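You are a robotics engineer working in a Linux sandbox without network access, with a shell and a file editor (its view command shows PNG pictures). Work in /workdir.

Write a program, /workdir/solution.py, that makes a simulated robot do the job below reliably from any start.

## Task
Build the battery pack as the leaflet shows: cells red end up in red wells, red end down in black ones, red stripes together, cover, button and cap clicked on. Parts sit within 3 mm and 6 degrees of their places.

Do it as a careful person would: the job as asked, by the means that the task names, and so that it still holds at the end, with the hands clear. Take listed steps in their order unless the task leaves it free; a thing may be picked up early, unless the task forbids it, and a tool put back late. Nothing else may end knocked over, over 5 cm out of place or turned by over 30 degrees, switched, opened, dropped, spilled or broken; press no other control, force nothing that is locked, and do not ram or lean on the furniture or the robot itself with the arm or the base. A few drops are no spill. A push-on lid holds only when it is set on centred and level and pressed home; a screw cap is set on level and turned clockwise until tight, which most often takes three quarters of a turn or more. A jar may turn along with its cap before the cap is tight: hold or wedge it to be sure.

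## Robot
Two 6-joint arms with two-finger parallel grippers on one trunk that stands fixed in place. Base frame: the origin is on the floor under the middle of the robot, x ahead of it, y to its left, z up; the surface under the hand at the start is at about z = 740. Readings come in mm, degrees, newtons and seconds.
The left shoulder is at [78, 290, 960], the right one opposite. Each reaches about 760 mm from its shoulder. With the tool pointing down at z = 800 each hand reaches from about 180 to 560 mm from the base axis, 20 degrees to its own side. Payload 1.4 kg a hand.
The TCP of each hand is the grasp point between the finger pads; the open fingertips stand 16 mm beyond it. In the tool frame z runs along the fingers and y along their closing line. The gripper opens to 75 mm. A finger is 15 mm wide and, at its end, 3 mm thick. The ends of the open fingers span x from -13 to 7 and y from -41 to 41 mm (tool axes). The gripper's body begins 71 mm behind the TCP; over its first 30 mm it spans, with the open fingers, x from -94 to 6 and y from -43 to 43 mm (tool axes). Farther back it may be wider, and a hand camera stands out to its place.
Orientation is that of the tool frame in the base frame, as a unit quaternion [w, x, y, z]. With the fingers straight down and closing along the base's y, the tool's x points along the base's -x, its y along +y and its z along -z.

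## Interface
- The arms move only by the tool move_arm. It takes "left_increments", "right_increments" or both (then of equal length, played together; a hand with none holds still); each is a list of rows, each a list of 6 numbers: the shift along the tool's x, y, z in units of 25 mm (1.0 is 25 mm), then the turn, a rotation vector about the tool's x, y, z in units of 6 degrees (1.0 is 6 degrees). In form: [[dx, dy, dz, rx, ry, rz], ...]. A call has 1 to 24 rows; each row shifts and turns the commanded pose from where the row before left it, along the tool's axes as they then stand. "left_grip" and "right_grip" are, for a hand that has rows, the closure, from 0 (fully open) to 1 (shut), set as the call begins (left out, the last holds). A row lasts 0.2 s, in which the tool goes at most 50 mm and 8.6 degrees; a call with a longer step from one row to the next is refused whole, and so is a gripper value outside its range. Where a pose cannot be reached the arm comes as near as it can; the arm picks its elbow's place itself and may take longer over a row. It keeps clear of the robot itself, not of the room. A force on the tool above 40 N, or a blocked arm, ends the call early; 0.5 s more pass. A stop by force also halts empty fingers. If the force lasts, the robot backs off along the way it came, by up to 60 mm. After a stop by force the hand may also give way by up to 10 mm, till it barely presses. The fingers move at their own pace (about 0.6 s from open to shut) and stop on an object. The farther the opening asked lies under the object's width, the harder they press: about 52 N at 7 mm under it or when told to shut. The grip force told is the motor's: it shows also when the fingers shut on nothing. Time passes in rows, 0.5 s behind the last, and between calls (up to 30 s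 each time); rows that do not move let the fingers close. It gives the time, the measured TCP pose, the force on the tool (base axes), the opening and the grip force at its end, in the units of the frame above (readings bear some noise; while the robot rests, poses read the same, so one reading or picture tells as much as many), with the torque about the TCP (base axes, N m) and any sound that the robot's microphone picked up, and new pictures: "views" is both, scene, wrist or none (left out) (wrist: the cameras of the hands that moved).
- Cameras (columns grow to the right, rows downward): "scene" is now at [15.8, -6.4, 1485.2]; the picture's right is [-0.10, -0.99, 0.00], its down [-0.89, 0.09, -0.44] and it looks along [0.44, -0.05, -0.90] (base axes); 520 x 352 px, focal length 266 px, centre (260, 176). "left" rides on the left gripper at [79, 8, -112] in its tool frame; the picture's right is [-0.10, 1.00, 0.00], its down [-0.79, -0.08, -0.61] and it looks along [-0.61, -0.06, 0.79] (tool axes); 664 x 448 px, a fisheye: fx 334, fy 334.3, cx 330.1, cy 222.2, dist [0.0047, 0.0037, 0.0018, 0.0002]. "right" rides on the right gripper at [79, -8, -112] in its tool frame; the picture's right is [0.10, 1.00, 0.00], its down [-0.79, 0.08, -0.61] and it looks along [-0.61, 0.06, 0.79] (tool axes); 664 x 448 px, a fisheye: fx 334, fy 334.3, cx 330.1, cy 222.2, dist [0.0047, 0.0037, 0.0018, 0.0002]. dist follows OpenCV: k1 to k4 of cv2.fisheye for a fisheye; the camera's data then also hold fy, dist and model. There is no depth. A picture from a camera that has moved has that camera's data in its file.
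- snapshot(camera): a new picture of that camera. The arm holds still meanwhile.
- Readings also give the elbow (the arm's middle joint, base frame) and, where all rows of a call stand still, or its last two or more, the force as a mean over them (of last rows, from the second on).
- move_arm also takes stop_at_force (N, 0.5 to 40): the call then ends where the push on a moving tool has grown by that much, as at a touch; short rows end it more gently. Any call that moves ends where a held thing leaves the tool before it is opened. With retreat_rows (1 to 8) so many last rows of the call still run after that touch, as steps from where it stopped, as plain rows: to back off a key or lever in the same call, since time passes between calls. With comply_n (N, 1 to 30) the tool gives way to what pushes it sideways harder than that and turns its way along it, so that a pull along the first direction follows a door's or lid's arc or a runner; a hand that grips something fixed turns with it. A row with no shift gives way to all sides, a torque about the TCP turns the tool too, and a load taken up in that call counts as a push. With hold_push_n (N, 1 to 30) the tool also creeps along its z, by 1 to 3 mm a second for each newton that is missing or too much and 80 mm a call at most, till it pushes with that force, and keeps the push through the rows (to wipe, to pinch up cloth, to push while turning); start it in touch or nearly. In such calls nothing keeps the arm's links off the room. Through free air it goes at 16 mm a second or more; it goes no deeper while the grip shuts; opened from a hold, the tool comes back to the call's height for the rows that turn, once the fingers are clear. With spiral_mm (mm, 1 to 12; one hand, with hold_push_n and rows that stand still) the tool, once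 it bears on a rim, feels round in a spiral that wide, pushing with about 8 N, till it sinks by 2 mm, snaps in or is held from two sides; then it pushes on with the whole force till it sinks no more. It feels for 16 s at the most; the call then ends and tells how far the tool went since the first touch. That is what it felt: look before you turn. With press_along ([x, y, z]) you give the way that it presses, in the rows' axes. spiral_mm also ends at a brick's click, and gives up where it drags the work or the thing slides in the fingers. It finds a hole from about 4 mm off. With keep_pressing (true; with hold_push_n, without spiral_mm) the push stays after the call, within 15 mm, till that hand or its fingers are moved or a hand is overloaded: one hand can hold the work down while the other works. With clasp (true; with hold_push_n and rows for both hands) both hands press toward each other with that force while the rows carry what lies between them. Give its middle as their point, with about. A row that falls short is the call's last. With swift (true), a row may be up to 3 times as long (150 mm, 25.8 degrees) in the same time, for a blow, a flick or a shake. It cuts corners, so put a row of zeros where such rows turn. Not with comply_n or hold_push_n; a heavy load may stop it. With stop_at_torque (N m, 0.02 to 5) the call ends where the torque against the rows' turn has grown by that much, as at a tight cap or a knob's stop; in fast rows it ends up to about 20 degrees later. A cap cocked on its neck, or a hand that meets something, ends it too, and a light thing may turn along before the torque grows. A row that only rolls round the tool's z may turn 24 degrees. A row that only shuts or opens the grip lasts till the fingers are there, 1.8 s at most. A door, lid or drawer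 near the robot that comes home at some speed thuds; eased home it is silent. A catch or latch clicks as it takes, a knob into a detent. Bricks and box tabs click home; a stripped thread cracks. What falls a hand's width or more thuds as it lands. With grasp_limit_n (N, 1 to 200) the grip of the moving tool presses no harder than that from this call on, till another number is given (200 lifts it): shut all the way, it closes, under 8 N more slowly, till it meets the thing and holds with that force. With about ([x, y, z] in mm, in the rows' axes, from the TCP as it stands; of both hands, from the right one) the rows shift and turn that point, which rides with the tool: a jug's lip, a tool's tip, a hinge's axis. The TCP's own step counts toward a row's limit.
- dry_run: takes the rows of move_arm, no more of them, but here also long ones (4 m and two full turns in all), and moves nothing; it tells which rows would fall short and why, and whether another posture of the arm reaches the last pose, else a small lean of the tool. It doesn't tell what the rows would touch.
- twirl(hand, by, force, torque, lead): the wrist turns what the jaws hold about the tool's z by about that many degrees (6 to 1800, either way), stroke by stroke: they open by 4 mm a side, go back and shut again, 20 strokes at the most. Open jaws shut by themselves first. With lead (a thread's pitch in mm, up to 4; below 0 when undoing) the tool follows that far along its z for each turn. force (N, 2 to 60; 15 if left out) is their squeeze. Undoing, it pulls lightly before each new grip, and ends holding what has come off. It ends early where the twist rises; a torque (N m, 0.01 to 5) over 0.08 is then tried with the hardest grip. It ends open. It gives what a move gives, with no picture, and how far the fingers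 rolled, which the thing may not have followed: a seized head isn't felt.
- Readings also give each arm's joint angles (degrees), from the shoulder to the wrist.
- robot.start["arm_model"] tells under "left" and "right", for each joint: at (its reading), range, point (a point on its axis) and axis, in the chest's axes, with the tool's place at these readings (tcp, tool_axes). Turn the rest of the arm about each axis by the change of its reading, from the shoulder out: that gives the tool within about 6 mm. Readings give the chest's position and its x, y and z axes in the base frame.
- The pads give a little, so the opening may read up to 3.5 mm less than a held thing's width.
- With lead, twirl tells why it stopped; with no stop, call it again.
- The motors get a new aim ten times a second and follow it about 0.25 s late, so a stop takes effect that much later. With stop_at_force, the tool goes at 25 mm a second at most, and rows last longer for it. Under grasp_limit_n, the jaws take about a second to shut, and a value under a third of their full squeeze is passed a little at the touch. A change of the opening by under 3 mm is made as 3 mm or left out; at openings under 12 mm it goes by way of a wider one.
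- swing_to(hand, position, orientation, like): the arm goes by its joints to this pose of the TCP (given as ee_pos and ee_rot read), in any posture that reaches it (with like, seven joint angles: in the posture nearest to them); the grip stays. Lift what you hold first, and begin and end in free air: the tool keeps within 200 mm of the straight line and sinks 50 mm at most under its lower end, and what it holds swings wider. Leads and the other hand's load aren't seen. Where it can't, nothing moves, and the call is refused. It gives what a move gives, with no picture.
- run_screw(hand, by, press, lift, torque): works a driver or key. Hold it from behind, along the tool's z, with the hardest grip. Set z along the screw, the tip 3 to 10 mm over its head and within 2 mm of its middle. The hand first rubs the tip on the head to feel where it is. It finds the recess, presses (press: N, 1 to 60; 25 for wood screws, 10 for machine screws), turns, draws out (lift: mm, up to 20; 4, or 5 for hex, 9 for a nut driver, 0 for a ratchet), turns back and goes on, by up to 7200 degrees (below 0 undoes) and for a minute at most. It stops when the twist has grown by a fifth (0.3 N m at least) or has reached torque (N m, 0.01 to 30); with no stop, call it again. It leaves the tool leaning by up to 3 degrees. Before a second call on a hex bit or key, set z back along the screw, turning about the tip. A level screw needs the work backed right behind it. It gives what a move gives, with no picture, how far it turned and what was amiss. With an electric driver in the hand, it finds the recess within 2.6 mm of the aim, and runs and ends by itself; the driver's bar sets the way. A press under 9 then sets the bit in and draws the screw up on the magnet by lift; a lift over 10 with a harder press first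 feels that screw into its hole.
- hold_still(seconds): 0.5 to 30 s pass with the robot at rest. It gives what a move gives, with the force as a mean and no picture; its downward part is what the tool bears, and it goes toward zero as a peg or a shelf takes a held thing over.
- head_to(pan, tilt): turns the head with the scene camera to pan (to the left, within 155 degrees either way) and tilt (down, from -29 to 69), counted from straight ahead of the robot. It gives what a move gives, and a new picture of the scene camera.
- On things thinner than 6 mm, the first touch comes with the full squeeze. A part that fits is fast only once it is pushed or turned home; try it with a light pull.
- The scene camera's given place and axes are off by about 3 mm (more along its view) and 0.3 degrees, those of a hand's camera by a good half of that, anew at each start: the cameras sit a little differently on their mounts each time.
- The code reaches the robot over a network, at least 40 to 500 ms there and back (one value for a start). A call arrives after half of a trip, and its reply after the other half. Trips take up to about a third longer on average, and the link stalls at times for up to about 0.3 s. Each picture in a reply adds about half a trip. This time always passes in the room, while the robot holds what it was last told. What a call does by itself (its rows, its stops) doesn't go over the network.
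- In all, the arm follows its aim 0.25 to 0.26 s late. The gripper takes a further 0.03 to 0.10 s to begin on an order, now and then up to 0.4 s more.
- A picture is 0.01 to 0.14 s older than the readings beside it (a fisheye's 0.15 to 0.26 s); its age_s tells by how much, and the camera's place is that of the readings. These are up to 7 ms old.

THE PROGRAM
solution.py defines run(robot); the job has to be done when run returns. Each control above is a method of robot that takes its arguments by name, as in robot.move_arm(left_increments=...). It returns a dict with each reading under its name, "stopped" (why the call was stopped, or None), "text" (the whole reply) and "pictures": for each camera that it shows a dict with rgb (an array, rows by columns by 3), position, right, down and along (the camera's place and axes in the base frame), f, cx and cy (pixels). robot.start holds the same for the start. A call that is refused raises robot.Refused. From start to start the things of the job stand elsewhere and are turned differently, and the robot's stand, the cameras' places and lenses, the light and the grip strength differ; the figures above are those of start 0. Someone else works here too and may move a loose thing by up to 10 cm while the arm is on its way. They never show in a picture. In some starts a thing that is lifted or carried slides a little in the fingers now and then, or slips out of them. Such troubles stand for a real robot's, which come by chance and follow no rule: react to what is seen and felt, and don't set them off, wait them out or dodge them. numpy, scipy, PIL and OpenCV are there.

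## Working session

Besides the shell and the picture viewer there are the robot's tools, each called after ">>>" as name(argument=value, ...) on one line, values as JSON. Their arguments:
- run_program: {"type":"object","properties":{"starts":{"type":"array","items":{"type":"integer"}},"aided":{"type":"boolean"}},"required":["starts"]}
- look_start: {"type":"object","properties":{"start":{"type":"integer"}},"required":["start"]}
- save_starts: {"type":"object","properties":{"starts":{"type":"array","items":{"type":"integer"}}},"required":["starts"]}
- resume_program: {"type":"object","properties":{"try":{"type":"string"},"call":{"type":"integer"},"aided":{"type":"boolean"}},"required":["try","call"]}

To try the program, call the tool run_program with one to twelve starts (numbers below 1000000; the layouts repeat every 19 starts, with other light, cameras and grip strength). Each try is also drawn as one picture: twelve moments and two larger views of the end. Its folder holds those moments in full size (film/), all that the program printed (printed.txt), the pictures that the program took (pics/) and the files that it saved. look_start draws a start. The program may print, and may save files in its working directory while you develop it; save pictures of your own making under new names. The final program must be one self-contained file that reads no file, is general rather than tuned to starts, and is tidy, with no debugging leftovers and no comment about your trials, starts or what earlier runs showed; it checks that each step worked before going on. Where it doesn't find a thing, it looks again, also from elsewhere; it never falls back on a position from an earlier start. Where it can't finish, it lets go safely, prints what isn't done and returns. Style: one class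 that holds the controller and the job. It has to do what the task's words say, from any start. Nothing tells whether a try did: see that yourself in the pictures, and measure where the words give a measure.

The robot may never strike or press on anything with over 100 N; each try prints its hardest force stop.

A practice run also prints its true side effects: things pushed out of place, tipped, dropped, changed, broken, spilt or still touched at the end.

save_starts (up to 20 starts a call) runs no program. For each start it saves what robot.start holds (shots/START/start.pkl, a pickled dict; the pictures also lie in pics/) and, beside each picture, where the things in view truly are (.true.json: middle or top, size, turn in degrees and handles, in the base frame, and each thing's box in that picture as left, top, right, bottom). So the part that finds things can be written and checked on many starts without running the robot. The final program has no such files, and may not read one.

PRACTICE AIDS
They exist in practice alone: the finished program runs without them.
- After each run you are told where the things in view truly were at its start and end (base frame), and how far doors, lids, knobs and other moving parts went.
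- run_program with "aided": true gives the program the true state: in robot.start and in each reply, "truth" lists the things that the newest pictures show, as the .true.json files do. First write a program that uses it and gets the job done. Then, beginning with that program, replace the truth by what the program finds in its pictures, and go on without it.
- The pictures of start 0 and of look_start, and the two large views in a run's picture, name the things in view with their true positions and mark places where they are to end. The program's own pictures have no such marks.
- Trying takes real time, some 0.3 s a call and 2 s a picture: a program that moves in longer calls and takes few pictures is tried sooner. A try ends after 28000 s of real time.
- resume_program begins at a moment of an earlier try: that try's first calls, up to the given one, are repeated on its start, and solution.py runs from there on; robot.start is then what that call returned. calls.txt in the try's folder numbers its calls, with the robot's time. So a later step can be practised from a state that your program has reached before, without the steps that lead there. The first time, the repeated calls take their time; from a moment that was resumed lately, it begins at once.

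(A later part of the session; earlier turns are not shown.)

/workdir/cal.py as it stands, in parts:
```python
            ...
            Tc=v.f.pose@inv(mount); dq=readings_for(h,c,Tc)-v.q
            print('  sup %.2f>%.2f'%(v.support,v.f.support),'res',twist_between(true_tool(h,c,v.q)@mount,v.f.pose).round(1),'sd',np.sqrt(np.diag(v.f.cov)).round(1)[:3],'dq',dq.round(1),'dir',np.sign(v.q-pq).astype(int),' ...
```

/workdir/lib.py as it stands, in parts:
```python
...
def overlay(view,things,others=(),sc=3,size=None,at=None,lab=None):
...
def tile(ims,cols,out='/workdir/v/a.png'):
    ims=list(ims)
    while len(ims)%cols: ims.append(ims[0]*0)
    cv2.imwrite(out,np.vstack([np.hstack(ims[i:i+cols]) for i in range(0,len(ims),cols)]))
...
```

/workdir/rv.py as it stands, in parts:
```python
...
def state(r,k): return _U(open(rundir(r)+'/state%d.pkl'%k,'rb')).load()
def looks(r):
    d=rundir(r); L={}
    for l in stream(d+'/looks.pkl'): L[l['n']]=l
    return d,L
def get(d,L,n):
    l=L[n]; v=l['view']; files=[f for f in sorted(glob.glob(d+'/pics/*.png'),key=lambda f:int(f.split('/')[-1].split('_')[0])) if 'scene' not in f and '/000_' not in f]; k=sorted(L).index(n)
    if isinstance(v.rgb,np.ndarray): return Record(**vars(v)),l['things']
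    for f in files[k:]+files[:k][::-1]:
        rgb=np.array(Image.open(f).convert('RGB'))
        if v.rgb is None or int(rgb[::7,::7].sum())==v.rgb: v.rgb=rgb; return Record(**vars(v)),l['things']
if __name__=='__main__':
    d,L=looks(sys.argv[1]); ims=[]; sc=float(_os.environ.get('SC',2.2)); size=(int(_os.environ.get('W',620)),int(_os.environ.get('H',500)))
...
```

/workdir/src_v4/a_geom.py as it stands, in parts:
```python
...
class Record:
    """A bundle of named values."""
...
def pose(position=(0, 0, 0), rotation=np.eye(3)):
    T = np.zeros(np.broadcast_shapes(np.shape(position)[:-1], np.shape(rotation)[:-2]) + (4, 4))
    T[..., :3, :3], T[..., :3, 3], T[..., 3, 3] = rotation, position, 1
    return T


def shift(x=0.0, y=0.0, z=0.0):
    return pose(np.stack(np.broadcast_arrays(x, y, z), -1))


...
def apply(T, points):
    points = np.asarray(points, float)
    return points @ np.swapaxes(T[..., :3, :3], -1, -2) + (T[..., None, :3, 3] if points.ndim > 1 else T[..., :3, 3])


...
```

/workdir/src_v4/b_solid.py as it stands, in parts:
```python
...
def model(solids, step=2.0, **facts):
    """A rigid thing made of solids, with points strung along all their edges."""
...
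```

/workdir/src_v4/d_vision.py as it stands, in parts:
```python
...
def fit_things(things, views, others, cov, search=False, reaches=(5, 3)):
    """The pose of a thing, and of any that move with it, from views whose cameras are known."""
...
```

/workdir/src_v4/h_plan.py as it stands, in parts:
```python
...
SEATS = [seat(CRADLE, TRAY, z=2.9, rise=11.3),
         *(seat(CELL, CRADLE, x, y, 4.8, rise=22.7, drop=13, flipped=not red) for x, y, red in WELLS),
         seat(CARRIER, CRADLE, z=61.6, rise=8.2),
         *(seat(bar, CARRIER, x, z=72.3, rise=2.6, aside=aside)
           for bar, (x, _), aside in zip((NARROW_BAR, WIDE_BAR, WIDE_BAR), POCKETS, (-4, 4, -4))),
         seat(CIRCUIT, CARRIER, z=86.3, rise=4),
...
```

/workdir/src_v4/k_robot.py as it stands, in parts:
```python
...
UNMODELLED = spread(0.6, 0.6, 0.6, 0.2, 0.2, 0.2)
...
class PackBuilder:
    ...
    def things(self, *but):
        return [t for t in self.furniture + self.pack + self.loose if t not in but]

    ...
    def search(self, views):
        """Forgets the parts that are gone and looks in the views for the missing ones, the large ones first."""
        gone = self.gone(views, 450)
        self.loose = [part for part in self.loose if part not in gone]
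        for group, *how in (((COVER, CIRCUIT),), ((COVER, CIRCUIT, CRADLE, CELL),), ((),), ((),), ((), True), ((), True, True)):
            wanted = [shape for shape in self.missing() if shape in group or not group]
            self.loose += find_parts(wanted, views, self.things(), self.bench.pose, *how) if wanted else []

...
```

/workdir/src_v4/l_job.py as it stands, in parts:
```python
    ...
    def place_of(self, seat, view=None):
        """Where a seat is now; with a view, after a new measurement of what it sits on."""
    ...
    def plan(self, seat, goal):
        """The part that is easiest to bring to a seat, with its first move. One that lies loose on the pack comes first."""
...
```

>>> run_program(starts=[39,50,40,41,44,46,47,51], aided=true)

```text
start 39: the program ran to its end; ended at 825 s after 304 calls; force stops 0; side effects: none; picture: runs/025_start39/film.png
truly, at the start (base frame, mm): cell cradle middle [189.0, 378.0, 759.0], turned 90.0 degrees; lithium cell middle [188.0, 138.0, 772.0], turned -107.0 degrees; lithium cell middle [338.0, 184.0, 784.0], turned -90.0 degrees; lithium cell middle [284.0, 234.0, 784.0], turned -90.0 degrees; lithium cell middle [338.0, 234.0, 784.0], turned -90.0 degrees; lithium cell middle [284.0, 284.0, 784.0], turned -90.0 degrees; lithium cell middle [418.0, 289.0, 784.0], turned 145.0 degrees; lithium cell middle [284.0, 334.0, 784.0], turned -90.0 degrees; lithium cell middle [338.0, 334.0, 784.0], turned -90.0 degrees; lithium cell middle [284.0, 429.0, 784.0], turned -139.0 degrees; lithium cell middle [338.0, 384.0, 784.0], turned -90.0 degrees; contact carrier middle [466.0, -209.0, 767.0], turned 18.0 degrees; narrow bus bar middle [344.0, -338.0, 759.0], turned -168.0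 degrees; wide bus bar middle [331.0, -273.0, 759.0], turned -1.0 degrees; wide bus bar middle [338.0, -185.0, 759.0], turned 31.0 degrees; circuit board middle [271.0, -121.0, 770.0], turned -90.0 degrees
truly, at the end (base frame, mm): cell cradle middle [387.0, 45.0, 767.0], turned -90.0 degrees; lithium cell middle [376.0, 88.0, 789.0], turned 127.0 degrees; lithium cell middle [376.0, 45.0, 789.0], turned -127.0 degrees; lithium cell middle [376.0, 2.0, 789.0], turned 143.0 degrees; lithium cell middle [376.0, 24.0, 789.0], turned -168.0 degrees; lithium cell middle [397.0, 2.0, 789.0], turned -127.0 degrees; lithium cell middle [376.0, 66.0, 789.0], turned 5.0 degrees; contact carrier middle [387.0, 45.0, 828.0], turned -90.0 degrees; narrow bus bar middle [386.0, 89.0, 831.0], turned -90.0 degrees; wide bus bar middle [388.0, 14.0, 831.0], turned 90.0 degrees; wide bus bar middle [387.0, 57.0, 831.0], turned 90.0 degrees; circuit board middle [327.0, -31.0, 761.0], turned -109.0 degrees; pack cover middle [460.0, -311.0, 780.0], turned 176.0 degrees; latch button middle [259.0, -245.0, 760.0], turned 170.0 degrees; terminal cap middle [295.0, -354.0, 758.0], turned 26.0 degrees; teal t-shirt middle [513.0, -502.0, 784.0], its own corners (two of the hem, then the upper outer ends) [[521.0, -596.0, 743.0], [494.0, -492.0, 742.0], [642.0, -583.0, 752.0], [454.0, -571.0, 741.0]], the middle of its top edge [545.0, -392.0, 744.0], 12% lying open
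Stopped: the circuit board could not be put in its place. Not in place: circuit board, cover, button, cap
END with 15

start 50: the program ran to its end; ended at 685 s after 237 calls; force stops 0; side effects: none; picture: runs/025_start50/film.png
truly, at the start (base frame, mm): cell cradle middle [205.0, 416.0, 763.0], turned 119.0 degrees; lithium cell middle [284.0, 234.0, 784.0], turned -90.0 degrees; lithium cell middle [338.0, 234.0, 784.0], turned -90.0 degrees; lithium cell middle [284.0, 284.0, 784.0], turned -90.0 degrees; lithium cell middle [394.0, 278.0, 784.0], turned 30.0 degrees; lithium cell middle [284.0, 334.0, 784.0], turned -90.0 degrees; lithium cell middle [385.0, 330.0, 784.0], turned -174.0 degrees; lithium cell middle [284.0, 384.0, 784.0], turned -90.0 degrees; lithium cell middle [433.0, 393.0, 784.0], turned -1.0 degrees; lithium cell middle [315.0, 511.0, 772.0], turned 148.0 degrees; lithium cell middle [338.0, 434.0, 784.0], turned -90.0 degrees; contact carrier middle [456.0, -51.0, 767.0], turned 51.0 degrees; narrow bus bar middle [377.0, -289.0, 759.0], turned 157.0 degrees; wide bus bar middle [324.0, 25.0, 759.0], turned 175.0 degrees; wide bus bar middle [344.0, -234.0, 759.0], turned -5.0 degrees; circuit board middle [271.0, -71.0, 770.0], turned -90.0 degrees
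truly, at the end (base frame, mm): cell cradle middle [386.0, 95.0, 767.0], turned -90.0 degrees; lithium cell middle [397.0, 52.0, 789.0], turned -101.0 degrees; lithium cell middle [375.0, 73.0, 789.0], turned -123.0 degrees; lithium cell middle [375.0, 138.0, 789.0], turned -7.0 degrees; lithium cell middle [375.0, 95.0, 789.0], turned 127.0 degrees; lithium cell middle [375.0, 52.0, 789.0], turned -16.0 degrees; lithium cell middle [375.0, 117.0, 789.0], turned -154.0 degrees; contact carrier middle [386.0, 95.0, 828.0], turned -89.0 degrees; narrow bus bar middle [294.0, -204.0, 760.0], turned 88.0 degrees; wide bus bar middle [324.0, 25.0, 759.0], turned 175.0 degrees; wide bus bar middle [344.0, -234.0, 759.0], turned -5.0 degrees; circuit board middle [271.0, -71.0, 770.0], turned -90.0 degrees; pack cover middle [451.0, -221.0, 796.0], turned -90.0 degrees; latch button middle [279.0, -210.0, 760.0], turned -95.0 degrees; terminal cap middle [268.0, -321.0, 754.0], turned 131.0 degrees; battery parts board middle [356.0, 94.0, 755.0], turned -90.0 degrees
Stopped: the narrow bus bar could not be put in its place. Not in place: narrow bus bar, wide bus bar, wide bus bar, circuit board, cover, button, cap
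END with 12

start 40: the program ran to its end; ended at 1208 s after 441 calls; force stops 0; side effects: none; picture: runs/025_start40/film.png
truly, at the start (base frame, mm): cell cradle middle [562.0, 344.0, 764.0], turned 127.0 degrees; lithium cell middle [434.0, 234.0, 784.0], turned -90.0 degrees; lithium cell middle [488.0, 234.0, 784.0], turned -90.0 degrees; lithium cell middle [434.0, 284.0, 784.0], turned -90.0 degrees; lithium cell middle [488.0, 284.0, 784.0], turned -90.0 degrees; lithium cell middle [434.0, 334.0, 784.0], turned -90.0 degrees; lithium cell middle [488.0, 334.0, 784.0], turned -90.0 degrees; lithium cell middle [434.0, 384.0, 784.0], turned -90.0 degrees; lithium cell middle [488.0, 384.0, 784.0], turned -90.0 degrees; lithium cell middle [366.0, 507.0, 772.0], turned 150.0 degrees; lithium cell middle [488.0, 434.0, 784.0], turned -90.0 degrees; contact carrier middle [620.0, 21.0, 767.0], turned 78.0 degrees; narrow bus bar middle [544.0, -134.0, 759.0], turned 138.0 degrees; wide bus bar middle [598.0, -77.0, 759.0], turned 65.0 degrees; wide bus bar middle [476.0, -171.0, 759.0], turned -113.0 degrees; circuit board middle [421.0, -71.0, 770.0], turned -90.0 degrees
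truly, at the end (base frame, mm): pack cover middle [536.0, 95.0, 811.0], turned -90.0 degrees; latch button middle [536.0, 53.0, 857.0], turned 90.0 degrees; terminal cap middle [536.0, 106.0, 855.0], turned 0.0 degrees
END with 19

start 41: the program ran to its end; ended at 577 s after 199 calls; force stops 0; side effects: none; picture: runs/025_start41/film.png
truly, at the start (base frame, mm): cell cradle middle [509.0, 109.0, 764.0], turned -17.0 degrees; lithium cell middle [334.0, 134.0, 784.0], turned -90.0 degrees; lithium cell middle [388.0, 134.0, 784.0], turned -90.0 degrees; lithium cell middle [334.0, 184.0, 784.0], turned -90.0 degrees; lithium cell middle [449.0, 202.0, 784.0], turned 136.0 degrees; lithium cell middle [334.0, 234.0, 784.0], turned -90.0 degrees; lithium cell middle [388.0, 234.0, 784.0], turned -90.0 degrees; lithium cell middle [334.0, 284.0, 784.0], turned -90.0 degrees; lithium cell middle [388.0, 284.0, 784.0], turned -90.0 degrees; lithium cell middle [329.0, 362.0, 784.0], turned 83.0 degrees; lithium cell middle [388.0, 334.0, 784.0], turned -90.0 degrees; contact carrier middle [515.0, -218.0, 767.0], turned -13.0 degrees; narrow bus bar middle [480.0, -137.0, 759.0], turned 127.0 degrees; wide bus bar middle [313.0, -331.0, 759.0], turned -74.0 degrees; wide bus bar middle [479.0, -396.0, 759.0], turned 20.0 degrees; circuit board middle [321.0, -171.0, 770.0], turned -90.0 degrees
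truly, at the end (base frame, mm): cell cradle middle [436.0, -6.0, 767.0], turned -90.0 degrees; lithium cell middle [447.0, -50.0, 789.0], turned -101.0 degrees; lithium cell middle [447.0, 15.0, 789.0], turned -146.0 degrees; lithium cell middle [447.0, -28.0, 789.0], turned -144.0 degrees; lithium cell middle [426.0, -6.0, 789.0], turned 57.0 degrees; lithium cell middle [447.0, 37.0, 789.0], turned -162.0 degrees; lithium cell middle [447.0, -7.0, 789.0], turned -170.0 degrees; lithium cell middle [425.0, -28.0, 789.0], turned -138.0 degrees; lithium cell middle [426.0, 36.0, 811.0], turned -85.0 degrees; lithium cell middle [426.0, -49.0, 789.0], turned 67.0 degrees; lithium cell middle [425.0, 14.0, 790.0], turned -152.0 degrees; contact carrier middle [515.0, -218.0, 767.0], turned -13.0 degrees; narrow bus bar middle [480.0, -137.0, 759.0], turned 127.0 degrees; wide bus bar middle [313.0, -331.0, 759.0], turned -74.0 degrees; wide bus bar middle [479.0, -396.0, 759.0], turned 20.0 degrees; circuit board middle [321.0, -171.0, 770.0], turned -90.0 degrees
Stopped: the cell could not be put in its place. Not in place: cell, contact carrier, narrow bus bar, wide bus bar, wide bus bar, circuit board, cover, button, cap
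END with 10

start 44: the program ran to its end; ended at 616 s after 238 calls; force stops 0; side effects: none; picture: runs/025_start44/film.png
truly, at the start (base frame, mm): cell cradle middle [508.0, 279.0, 764.0], turned -80.0 degrees; lithium cell middle [289.0, 197.0, 772.0], turned 110.0 degrees; lithium cell middle [438.0, 234.0, 784.0], turned -90.0 degrees; lithium cell middle [384.0, 284.0, 784.0], turned -90.0 degrees; lithium cell middle [438.0, 284.0, 784.0], turned -90.0 degrees; lithium cell middle [314.0, 316.0, 784.0], turned -94.0 degrees; lithium cell middle [438.0, 334.0, 784.0], turned -90.0 degrees; lithium cell middle [384.0, 384.0, 784.0], turned -90.0 degrees; lithium cell middle [489.0, 387.0, 784.0], turned -7.0 degrees; lithium cell middle [353.0, 506.0, 772.0], turned 48.0 degrees; lithium cell middle [438.0, 434.0, 784.0], turned -90.0 degrees; contact carrier middle [563.0, -95.0, 767.0], turned -169.0 degrees; narrow bus bar middle [493.0, -8.0, 759.0], turned 125.0 degrees; wide bus bar middle [483.0, -313.0, 756.0], turned -175.0 degrees; wide bus bar middle [467.0, -208.0, 759.0], turned -90.0 degrees; circuit board middle [371.0, -71.0, 770.0], turned -90.0 degrees
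truly, at the end (base frame, mm): cell cradle middle [486.0, 95.0, 767.0], turned -90.0 degrees; lithium cell middle [497.0, 138.0, 789.0], turned 55.0 degrees; lithium cell middle [476.0, 117.0, 789.0], turned -122.0 degrees; lithium cell middle [475.0, 138.0, 789.0], turned -146.0 degrees; lithium cell middle [476.0, 95.0, 789.0], turned -124.0 degrees; lithium cell middle [476.0, 74.0, 789.0], turned -145.0 degrees; lithium cell middle [497.0, 52.0, 789.0], turned -53.0 degrees; lithium cell middle [476.0, 52.0, 789.0], turned 5.0 degrees; contact carrier middle [486.0, 95.0, 828.0], turned -89.0 degrees; narrow bus bar middle [486.0, 138.0, 831.0], turned 90.0 degrees; wide bus bar middle [505.0, -333.0, 750.0], turned -126.0 degrees; wide bus bar middle [486.0, 107.0, 831.0], turned -89.0 degrees; circuit board middle [371.0, -71.0, 770.0], turned -90.0 degrees; pack cover middle [551.0, -221.0, 796.0], turned -90.0 degrees; latch button middle [461.0, -152.0, 760.0], turned 51.0 degrees; terminal cap middle [340.0, -209.0, 758.0], turned -72.0 degrees
Stopped: the wide bus bar could not be put in its place. Not in place: wide bus bar, circuit board, cover, button, cap
END with 14

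start 46: the program ran to its end; ended at 738 s after 254 calls; force stops 0; side effects: none; picture: runs/025_start46/film.png
truly, at the start (base frame, mm): cell cradle middle [444.0, 280.0, 764.0], turned -60.0 degrees; lithium cell middle [284.0, 184.0, 784.0], turned -90.0 degrees; lithium cell middle [338.0, 184.0, 784.0], turned -90.0 degrees; lithium cell middle [284.0, 234.0, 784.0], turned -90.0 degrees; lithium cell middle [338.0, 234.0, 784.0], turned -90.0 degrees; lithium cell middle [284.0, 284.0, 784.0], turned -90.0 degrees; lithium cell middle [338.0, 284.0, 784.0], turned -90.0 degrees; lithium cell middle [284.0, 334.0, 784.0], turned -90.0 degrees; lithium cell middle [338.0, 334.0, 784.0], turned -90.0 degrees; lithium cell middle [287.0, 483.0, 772.0], turned -123.0 degrees; lithium cell middle [338.0, 384.0, 784.0], turned -90.0 degrees; contact carrier middle [271.0, -389.0, 761.0], turned -9.0 degrees; narrow bus bar middle [438.0, -140.0, 759.0], turned -150.0 degrees; wide bus bar middle [347.0, -258.0, 759.0], turned 102.0 degrees; wide bus bar middle [256.0, -275.0, 759.0], turned -149.0 degrees; circuit board middle [271.0, -121.0, 770.0], turned -90.0 degrees
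truly, at the end (base frame, mm): cell cradle middle [385.0, 45.0, 767.0], turned -90.0 degrees; lithium cell middle [374.0, 45.0, 789.0], turned -101.0 degrees; lithium cell middle [374.0, 66.0, 789.0], turned -146.0 degrees; lithium cell middle [374.0, 2.0, 789.0], turned -78.0 degrees; lithium cell middle [374.0, 87.0, 789.0], turned -154.0 degrees; lithium cell middle [396.0, 1.0, 789.0], turned -146.0 degrees; lithium cell middle [396.0, 88.0, 789.0], turned 102.0 degrees; lithium cell middle [374.0, 23.0, 789.0], turned -171.0 degrees; contact carrier middle [385.0, 44.0, 828.0], turned -90.0 degrees; narrow bus bar middle [385.0, 87.0, 831.0], turned -90.0 degrees; wide bus bar middle [386.0, 54.0, 831.0], turned -90.0 degrees; circuit board middle [371.0, 7.0, 847.0], turned -90.0 degrees; pack cover middle [539.0, -233.0, 776.0], turned -162.0 degrees; latch button middle [494.0, -309.0, 760.0], turned 125.0 degrees; terminal cap middle [394.0, -317.0, 758.0], turned 31.0 degrees; teal t-shirt middle [513.0, -502.0, 784.0], its own corners (two of the hem, then the upper outer ends) [[521.0, -596.0, 743.0], [494.0, -492.0, 742.0], [642.0, -583.0, 752.0], [454.0, -571.0, 741.0]], the middle of its top edge [545.0, -392.0, 744.0], 12% lying open
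Stopped: the circuit board could not be put in its place. Not in place: circuit board, cover, button, cap
END with 15

start 47: the program ran to its end; ended at 1105 s after 381 calls; force stops 0; side effects: none; picture: runs/025_start47/film.png
truly, at the start (base frame, mm): cell cradle middle [640.0, 188.0, 764.0], turned 89.0 degrees; lithium cell middle [434.0, 84.0, 784.0], turned -90.0 degrees; lithium cell middle [488.0, 84.0, 784.0], turned -90.0 degrees; lithium cell middle [434.0, 134.0, 784.0], turned -90.0 degrees; lithium cell middle [488.0, 134.0, 784.0], turned -90.0 degrees; lithium cell middle [402.0, 179.0, 784.0], turned 72.0 degrees; lithium cell middle [532.0, 189.0, 784.0], turned -98.0 degrees; lithium cell middle [434.0, 234.0, 784.0], turned -90.0 degrees; lithium cell middle [488.0, 234.0, 784.0], turned -90.0 degrees; lithium cell middle [436.0, 373.0, 772.0], turned 127.0 degrees; lithium cell middle [488.0, 284.0, 784.0], turned -90.0 degrees; contact carrier middle [611.0, -245.0, 767.0], turned -146.0 degrees; narrow bus bar middle [499.0, -298.0, 759.0], turned 118.0 degrees; wide bus bar middle [516.0, -222.0, 759.0], turned -93.0 degrees; wide bus bar middle [504.0, -383.0, 759.0], turned 113.0 degrees; circuit board middle [421.0, -221.0, 770.0], turned -90.0 degrees
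truly, at the end (base frame, mm): circuit board middle [537.0, -56.0, 847.0], turned -90.0 degrees; pack cover middle [536.0, -56.0, 811.0], turned -90.0 degrees; latch button middle [536.0, -98.0, 857.0], turned 90.0 degrees; terminal cap middle [536.0, -45.0, 855.0], turned 90.0 degrees
END with 19

start 51: the program ran to its end; ended at 1514 s after 497 calls; force stops 0; side effects: none; picture: runs/025_start51/film.png
truly, at the start (base frame, mm): cell cradle middle [276.0, 100.0, 764.0], turned 52.0 degrees; lithium cell middle [334.0, 184.0, 784.0], turned -90.0 degrees; lithium cell middle [388.0, 184.0, 784.0], turned -90.0 degrees; lithium cell middle [334.0, 234.0, 784.0], turned -90.0 degrees; lithium cell middle [451.0, 228.0, 784.0], turned -19.0 degrees; lithium cell middle [334.0, 284.0, 784.0], turned -90.0 degrees; lithium cell middle [388.0, 284.0, 784.0], turned -90.0 degrees; lithium cell middle [334.0, 334.0, 784.0], turned -90.0 degrees; lithium cell middle [478.0, 340.0, 784.0], turned -172.0 degrees; lithium cell middle [358.0, 458.0, 772.0], turned -15.0 degrees; lithium cell middle [388.0, 384.0, 784.0], turned -90.0 degrees; contact carrier middle [501.0, -134.0, 767.0], turned -179.0 degrees; narrow bus bar middle [425.0, -84.0, 759.0], turned -74.0 degrees; wide bus bar middle [305.0, -280.0, 759.0], turned 132.0 degrees; wide bus bar middle [416.0, -347.0, 759.0], turned -144.0 degrees; circuit board middle [321.0, -121.0, 770.0], turned -90.0 degrees
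truly, at the end (base frame, mm): circuit board middle [438.0, 49.0, 847.0], turned -89.0 degrees; pack cover middle [437.0, 48.0, 811.0], turned -89.0 degrees; latch button middle [438.0, 6.0, 857.0], turned 91.0 degrees; terminal cap middle [437.0, 59.0, 855.0], turned 1.0 degrees; battery parts board middle [407.0, 48.0, 755.0], turned -90.0 degrees; teal t-shirt middle [563.0, -502.0, 784.0], its own corners (two of the hem, then the upper outer ends) [[571.0, -596.0, 743.0], [544.0, -492.0, 742.0], [692.0, -583.0, 752.0], [504.0, -571.0, 741.0]], the middle of its top edge [595.0, -392.0, 744.0], 12% lying open
END with 19
```

```bash
cd /workdir; cat > sb.sh <<'EOF'
#!/bin/bash
# sb.sh RUN : setbacks of every start, repeated lines folded
for d in runs/$(printf %03d $1)_start*; do echo "-- ${d#*start}"; grep -E "SETB|STOP|FAIL|Error|missing \['" $d/log.txt | cut -c1-110 | sed -E 's/^([0-9]+) [0-9]+s +/\1 /; s/SETBACK //; s/  */ /g; s/ cpu.*//; s/STOPPED move_arm stopped in //; s/; the commanded.*//' | awk '{k=$0; sub(/^[0-9]+ /,"",k); if(c[k]++<2) printf "%s; ",$0} END{print ""}'; done
EOF
chmod +x sb.sh; ./sb.sh 25
```

```text
-- 39
0 SETB drops at [2, 5, 12, 15, 18]; 52 SETB DROP at [-256.5 5.5 135.4]; 53 the cell slipped out; 100 SETB DROP at [-230.7 -88.2 129.4]; 101 the cell slipped out; 153 the cell is not where it was; 180 the cell does not sit in its place; 182 the cell is not where it was; 231 SETB DROP at [285. 35.2 149.7]; 232 the narrow bus bar slipped out; 299 SETB DROP at [ 71.1 -33.9 138.6]; 300 the circuit board slipped out; 303 no circuit board can be taken; 303 no circuit board can be taken; 303 the circuit board could not be put in its place; 
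-- 40
0 SETB drops at [0, 4, 5, 11, 17]; 26 SETB DROP at [-211.5 31.3 54.5]; 27 the cradle slipped out; 83 SETB DROP at [-278.9 -17.6 126.9]; 84 the cell slipped out; 105 SETB DROP at [-182.2 -44.2 123.1]; 106 the cell slipped out; 117 row 23 (left hand): the held thing left the tool; 178 row 7 (left hand): the held thing left the tool; 200 row 5 (left hand): the held thing left the tool; 232 SETB DROP at [ 16.3 -120.2 125.8]; 233 the contact carrier slipped out; 365 SETB DROP at [ 346.1 -148.1 131.5]; 366 the button slipped out; 382 row 12 (right hand): the arm was blocked (hand on something outside); th; 393 the button did not click; 425 the cap is not where it was; 
-- 41
0 SETB drops at [0, 2, 6, 11, 17]; 26 the jaws missed the cradle; 34 SETB DROP at [-102.6 61.2 53.6]; 35 the cradle slipped out; 69 SETB DROP at [-218.3 33.1 142.7]; 70 the cell slipped out; 127 SETB DROP at [-117.5 23.8 142.1]; 128 the cell slipped out; 196 the cell does not sit in its place; 198 no cell can be taken; 198 no cell can be taken; 198 the cell could not be put in its place; 
-- 44
0 SETB drops at [1, 5, 13, 15, 16]; 38 SETB DROP at [-184.8 -12.4 130.4]; 39 the cell slipped out; 96 SETB DROP at [-206.2 -130.9 137.5]; 97 the cell slipped out; 219 SETB DROP at [402.3 -2.9 147. ]; 220 the wide bus bar slipped out; 237 no wide bus bar can be taken; 237 no wide bus bar can be taken; 237 the wide bus bar could not be put in its place; 
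-- 46
0 SETB drops at [2, 6, 15, 16, 18]; 51 SETB DROP at [-232.3 22.9 135.1]; 52 the cell slipped out; 111 SETB DROP at [-190.7 -47.5 122.3]; 112 the cell slipped out; 250 SETB DROP at [ 38. -16.3 137.5]; 251 the circuit board slipped out; 253 no circuit board can be taken; 253 no circuit board can be taken; 253 the circuit board could not be put in its place; 
-- 47
0 SETB drops at [1, 8, 12, 15, 16]; 26 the jaws missed the cradle; 48 SETB DROP at [-129.7 -96.5 95.5]; 49 the cell slipped out; 55 the cell is not where it was; 153 SETB DROP at [-192. -2.2 136.8]; 154 the cell slipped out; 210 SETB DROP at [161.2 -4.8 124.1]; 211 the narrow bus bar slipped out; 289 SETB DROP at [104.5 -54.4 149.6]; 290 the circuit board slipped out; 321 SETB DROP at [129.3 -5.8 187. ]; 322 the cover slipped out; 
-- 50
0 SETB drops at [3, 8, 11, 12, 18]; 25 row 7 (left hand): the held thing left the tool; 26 the cradle slipped out; 72 SETB DROP at [-206.9 -59.7 134.2]; 73 the cell slipped out; 76 the cell is not where it was; 79 the cell is not where it was; 142 row 7 (left hand): the held thing left the tool; 143 the cell slipped out; 164 SETB DROP at [-135.6 13.6 125.1]; 208 SETB DROP at [137.5 61.5 126.9]; 209 the contact carrier slipped out; 233 SETB DROP at [271.3 43.3 140.8]; 234 the narrow bus bar slipped out; 236 no narrow bus bar can be taken; 236 no narrow bus bar can be taken; 236 the narrow bus bar could not be put in its place; 
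-- 51
0 SETB drops at [4, 5, 11, 12, 13]; 76 SETB DROP at [-266.1 -68.8 130.7]; 77 the cell slipped out; 99 SETB DROP at [-111.1 16.4 124.3]; 100 the cell slipped out; 182 SETB DROP at [133.2 52.7 108.2]; 183 the contact carrier slipped out; 203 SETB DROP at [ 3.5 15.2 133.2]; 204 the narrow bus bar slipped out; 210 the narrow bus bar is not where it was; 214 the narrow bus bar is not where it was; 239 SETB DROP at [278.9 -84.2 146.6]; 240 the wide bus bar slipped out; 330 the button is not where it was; 372 the button does not sit in its place; 387 STOP SHORT ['right hand out of reach, approached as far as the arm can: row 6 (row 6: joint 4 at its; 389 the button did not stay as it was set down; 441 the button did not click; 448 the jaws missed the button; 
```

```bash
cd /workdir && cat > ex.sh <<'EOF'
#!/bin/bash
# ex.sh RUN START FROM TO [exclude-regex]
awk -v a=$3 -v b=$4 '$1>=a && $1<=b' runs/$(printf %03d $1)_start$2/log.txt | grep -vE "${5:-^x}" | cut -c1-140 | sed -E 's/^([0-9]+) [0-9]+s +/\1 /; s/  */ /g; s/\[ /[/g'
EOF
chmod +x ex.sh; ./ex.sh 25 41 19 32 look; ./ex.sh 25 47 19 28 look; echo; ./ex.sh 25 41 186 198; echo; ./ex.sh 25 40 115 119 look;  ./ex.sh 25 40 176 179 look
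```

```text
19 search: missing [] cpu 36
19 == seat 0 cradle
19 TAKE cradle left grasp 4 w 48 skew 0 seats True cost 3.0 [-115.1 72.9 0.1]
21 refit CRADLE 0.83/574/0.80 [0.3 -0.1 -0. -0.1 -0.3 -0.1] 
22 glide miss [0.6 0.5 -0.3] F [-2 1 0]
22 refit CRADLE 0.78/560/0.78 [0. 0.2 -0. -0.1 0. 0. ] 
23 glide miss [2.9 -0.7 3.2] F [2 -1 1]
24 glide miss [-4.6 2.3 -5. ] F [-6 2 0]
25 jaws 62.0 -> 61.8, 0 N
26 glide miss [-2. 0.1 -2. ] F [2 -1 0]
26 SETBACK the jaws missed the cradle
28 search: missing [] cpu 1
28 TAKE cradle left grasp 18 w 48 skew 0 seats True cost 3.5 [-114.8 73.1 -0.1]
29 refit CRADLE 0.83/544/0.90 [0. 0.3 0.2 -0.2 -0. 0.1] 
30 glide miss [1. 1.1 0.8] F [-1 0 1]
30 refit CRADLE 0.73/530/0.86 [0. 0. 0.1 0.1 -0.1 0. ] 
31 glide miss [-0.2 -1.7 1.4] F [-2 1 2]
32 jaws 0.0 -> 47.0, 57 N
19 search: missing [] cpu 35
19 == seat 0 cradle
19 TAKE cradle left grasp 80 w 9 skew 0 seats True cost 14.3 [-244. 104.1 0.1]
21 refit CRADLE 0.78/625/0.96 [0.7 -0.9 -0.6 -0. 0.2 0.1] 
22 glide miss [1.4 -0.7 0.8] F [-7 1 0]
22 refit CRADLE 0.75/482/0.96 [-0.1 0.2 -0. 0.2 0.2 0.1] 
23 glide miss [1.8 0.3 2.2] F [-8 2 0]
24 jaws 0.0 -> 2.4, 57 N
25 jaws 18.0 -> 18.6, 0 N
26 glide miss [-1.7 -1.2 -2. ] F [-1 -1 -1]
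26 SETBACK the jaws missed the cradle
28 search: missing [] cpu 1
28 TAKE cradle left grasp 80 w 9 skew 0 seats True cost 21.4 [-244.5 111.8 -0.7]

186 look l 0.73/630 jump [1.1 0.9 0.2] held 0.21 [-0.7 0.3 -1.5 -0.2 -2.2 -0.3]
186 refit CRADLE 0.91/70/0.74 [-0. -0.4 0. 0. 0. -0. ] 
187 glide miss [-0.4 0.9 -2.1] F [0 0 0]
187 look l 0.76/624 jump [-1.1 -1.8 0.3] held 0.71 [-0.7 -1.4 -4.9 0.6 -4. 1. ] SLID
187 refit CRADLE 0.93/67/0.93 [-0. -0.2 0. -0. 0. 0.1] 
188 glide miss [0.7 -0.8 9.7] F [-2 1 3]
188 look l 0.75/640 jump [0.1 1.6 -0.1] held 0.66 [-0.8 -1.1 -5.3 0.5 -4.3 0.8]
188 lower False height 21.7 off [-0.5 0.8]
189 push 4 N moved [-2.3 -1.2 0.3 1.1 0.6 0.1] F [2 1 1]
190 glide miss [1.4 0.4 2.4] F [3 0 -2]
191 glide miss [0.8 -0.8 1.7] F [0 0 0]
191 look l 0.73/637 jump [0.5 0.5 -0.5] held 0.71 [4.6 -3.6 13.5 1.8 9.1 2.1] SLID
191 refit CRADLE 0.66/102/0.68 [0.4 -0.4 0.1 -0. 0. -0.6] 
192 glide miss [-0.4 -1.3 4.4] F [-1 0 2]
192 look l 0.69/806 jump [0.5 -0.5 -0.1] held 0.63 [5.7 -3.7 14.4 1.9 10.5 2.1]
192 lower True height 14.6 off [2.8 0.1]
194 jaws 26.0 -> 25.8, 0 N
195 glide miss [-0.1 -0.3 0.4] F [-1 0 -1]
195 look l 0.68/893 jump [-1.5 -0.8 -0.3] 
195 refit CRADLE 0.87/145/0.64 [-0.1 -0. 0. -0. -0. 0.4] 
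195 refit CELL 0.33/172/0.50 [-0.9 -1.5 5.4 2.5 3. -0. ] NOT SHOWN
196 look l 0.69/955 jump [0.5 0.3 0.5] 
196 refit CRADLE 0.80/197/0.80 [0.1 -0. 0.1 -0. -0. 0.1] 
196 refit CELL 0.31/316/0.46 [-0.5 -2.7 8.6 8. 4.8 0.9] NOT SHOWN
196 sits False [0.4 0.2 0. 0. 0. -0.5] pack [58. 46. 80. 84. 85. 78. 91. 80. 89. 84. 42.]
196 SETBACK the cell does not sit in its place
197 look l 0.69/966 jump [-0.2 0.2 -0.2] 
198 look l 0.67/1019 jump [0.9 -0.2 0.4] 
198 search: missing [] cpu 1
198 SETBACK no cell can be taken
198 SETBACK no cell can be taken
198 SETBACK no cell can be taken
198 SETBACK no cell can be taken
198 SETBACK no cell can be taken
198 SETBACK no cell can be taken
198 SETBACK no cell can be taken
198 SETBACK no cell can be taken
198 SETBACK no cell can be taken
198 SETBACK no cell can be taken
198 SETBACK no cell can be taken
198 SETBACK the cell could not be put in its place

115 glide miss [-0.3 1.3 -0.4] F [3 0 0]
115 refit CRADLE 0.89/300/0.90 [-0. -0. 0. 0. 0. -0.1] 
116 glide miss [-0.4 0.6 10.4] F [1 -1 5]
116 lower False height 23.5 off [1.6 -0.9]
117 STOPPED move_arm stopped in row 23 (left hand): the held thing left the tool; the commanded pose is now the measured one | 'clock: 
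118 SETBACK the cell slipped out
176 glide miss [0.6 0.7 1.6] F [3 1 1]
177 jaws 0.0 -> 16.6, 55 N
178 STOPPED move_arm stopped in row 7 (left hand): the held thing left the tool; the commanded pose is now the measured one | 'clock: 4
179 SETBACK the cell slipped out
```

```bash
cd /workdir && ./ex.sh 25 41 180 185 "glide|refit"; SC=2.2 W=420 H=420 C=3 Z=45 python rv.py 25_41 185 186 187 191 195 198
```

```text
180 look l 0.70/668 jump [0.6 0.7 -0. ] 
181 look l 0.70/439 jump [0.4 1.2 -0.7] 
183 jaws 0.0 -> 16.5, 57 N
184 look l 0.67/677 jump [-0.4 -0.6 0.1] held 0.51 [0. -0. 0.3 0. -0.5 -0. ]
184 INSERT 10Traceback (most recent call last):
  File "/workdir/rv.py", line 26, in <module>
    n=int(a.rstrip('r')); v,things=get(d,L,n); hand=v.blockers[:3]; held=v.blockers[3:]; v.blockers=hand
                                   ~~~^^^^^^^
  File "/workdir/rv.py", line 18, in get
    l=L[n]; v=l['view']; files=[f for f in sorted(glob.glob(d+'/pics/*.png'),key=lambda f:int(f.split('/')[-1].split('_')[0])) if 'scene' not in f and '/000_' not in f]; k=sorted(L).index(n)
      ~^^^
KeyError: 185
```

View /workdir/v/a.png

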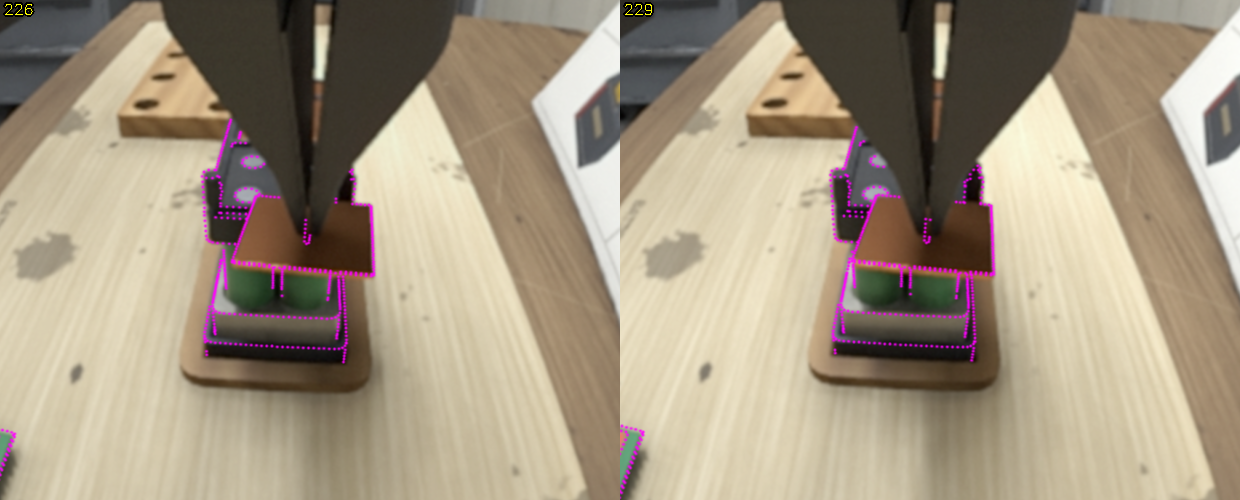

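```bash
cd /workdir && SC=2.4 W=400 H=400 C=3 Z=35 python rv.py 25_41 184 186 187 191 195 198
```

```text
(no output)
```

View /workdir/v/a.png

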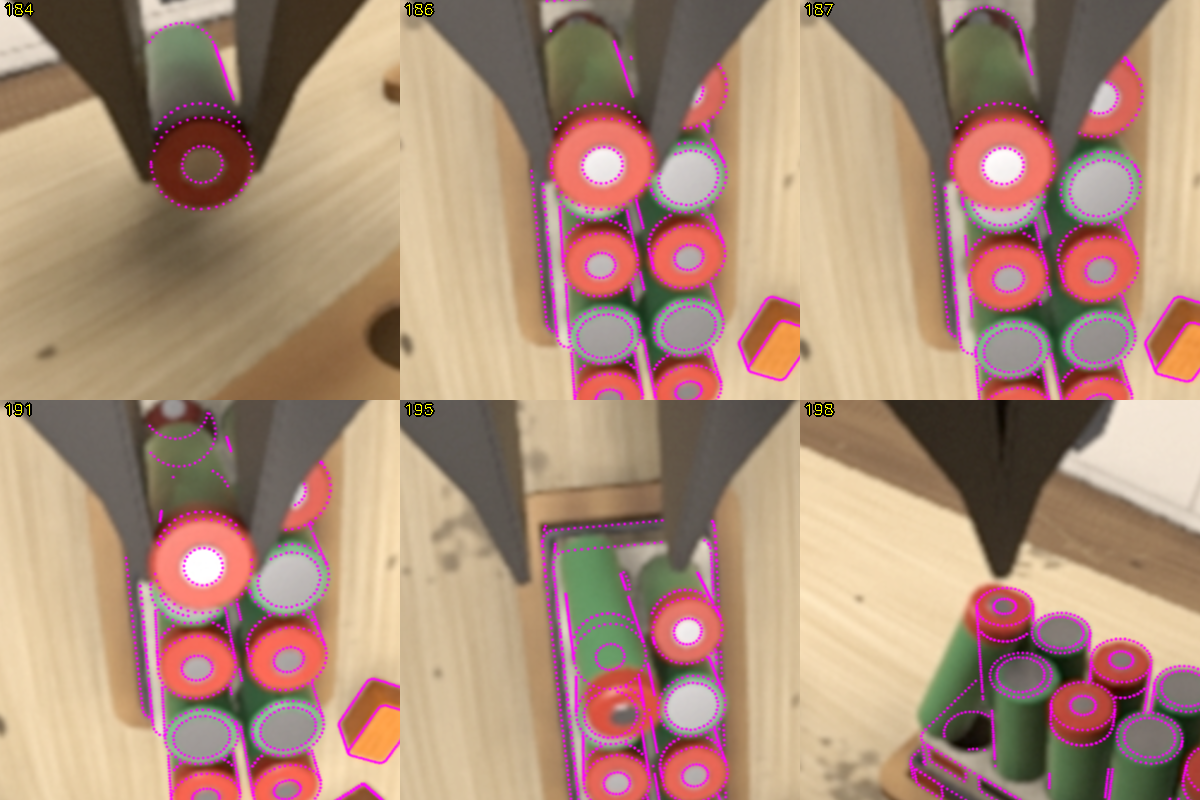

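```bash
cd /workdir && cat > off.py <<'EOF'
# off.py RUN_START:seat:n1,n2.. ... : replays a search and the plan after it; draws the find
from rv import *
def builder(r,k,ns):
    d,L=looks(r); S=state(r,k); S.pop('n'); b=PackBuilder.__new__(PackBuilder); vars(b).update(S)
    V=[get(d,L,n) for n in ns]; things=V[-1][1]; b.loose=things[len(b.furniture)+len(b.pack):]
    for t,u in zip(b.pack,things[len(b.furniture):]): t.pose=u.pose
    return b,[v for v,_ in V]
if __name__=='__main__':
    ims=[]
    for a in sys.argv[1:]:
        r,k,ns=a.split(':'); k=int(k); b,V=builder(r,k,[int(n) for n in ns.split(',')]); old=list(b.loose); t0=time.time(); b.search(V); st=SEATS[k]
        for t in b.loose:
            if t not in old:
                print(a,t.model.name,apply(t.pose,t.model.middle),'z axis',t.pose[:3,2]*100,'x',t.pose[:3,0]*100,'sup %.2f'%fit_things([t],V,b.things(t),UNMODELLED).support,'%.0fs'%(time.time()-t0))
                ims+=[overlay(v,[t],b.things(t),sc=2.5,size=(300,300),lab=a) for v in V[-2:]]
        p,m=b.plan(st,Record(pose=shift(z=st.drop)@b.place_of(st),rise=st.rise-st.drop)); print('  plan',m and (m.hand,p.model.grasps.index(m.grasp),m.seats,round(m.cost,1)))
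    if ims: tile(ims,4)
EOF
for s in 39:303 46:253 50:236 44:237; do ./ex.sh 25 ${s%:*} $((${s#*:}-17)) ${s#*:} | grep -E "look|search" | tail -7 | awk '{printf "%s:%s ",$1,$2}'; echo; done
```

```text
292:look 294:look 295:look 298:look 301:look 303:look 303:search: 
243:look 245:look 246:look 249:look 252:look 253:look 253:search: 
226:look 228:look 229:look 232:look 235:look 236:look 236:search: 
227:look 228:look 229:look 230:look 233:look 234:look 237:look 
```

```bash
cd /workdir && ./ex.sh 25 44 220 237 "look|glide" | head; python off.py 25_41:10:197,198 25_39:15:301,303 25_46:15:252,253 25_50:12:235,236
```

```text
220 jaws 12.4 -> 12.3, 0 N
220 SETBACK the wide bus bar slipped out
222 search: missing [] cpu 1
222 TAKE wide bus bar right grasp 0 w 1.2 skew -16 seats True cost 15.0 [302. -18.8 -0. ]
223 refit bar 0.87/220/1.00 [0.4 -0.6 0.7 0.8 0.1 0.3] 
224 refit bar 0.90/221/1.00 [-0.1 0.7 -0.2 0.2 -0. -0.1] 
226 jaws 0.0 -> 0.4, 52 N
227 INSERT 13
228 refit CARRIER 0.69/414/0.94 [0. 0.1 -0. -0. -0. -0. ] 
229 refit CARRIER 0.62/398/0.87 [-0.1 0.1 -0.1 -0.1 -0. 0.1] 
25_41:10:197,198 cell [438.1  24.2 756.9] z axis [ 46.5 -88.5   0. ] x [88.5 46.5 -0. ] sup 0.69 1s
  plan None
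25_39:15:301,303 circuit board [327.2 -28.9 766.1] z axis [ 10.4  25.1 -96.2] x [-30.2 -91.4 -27.1] sup 0.84 8s
  plan None
25_46:15:252,253 circuit board [388.  -25.8 766.5] z axis [   0.    0. -100.] x [ -0.9 100.    0. ] sup 0.42 3s
  plan None
25_50:12:235,236 narrow bus bar [412.3  48.3 757.9] z axis [-5.3 31.2 94.8] x [99.8 -0.9  5.8] sup 0.91 0s
  plan None
```

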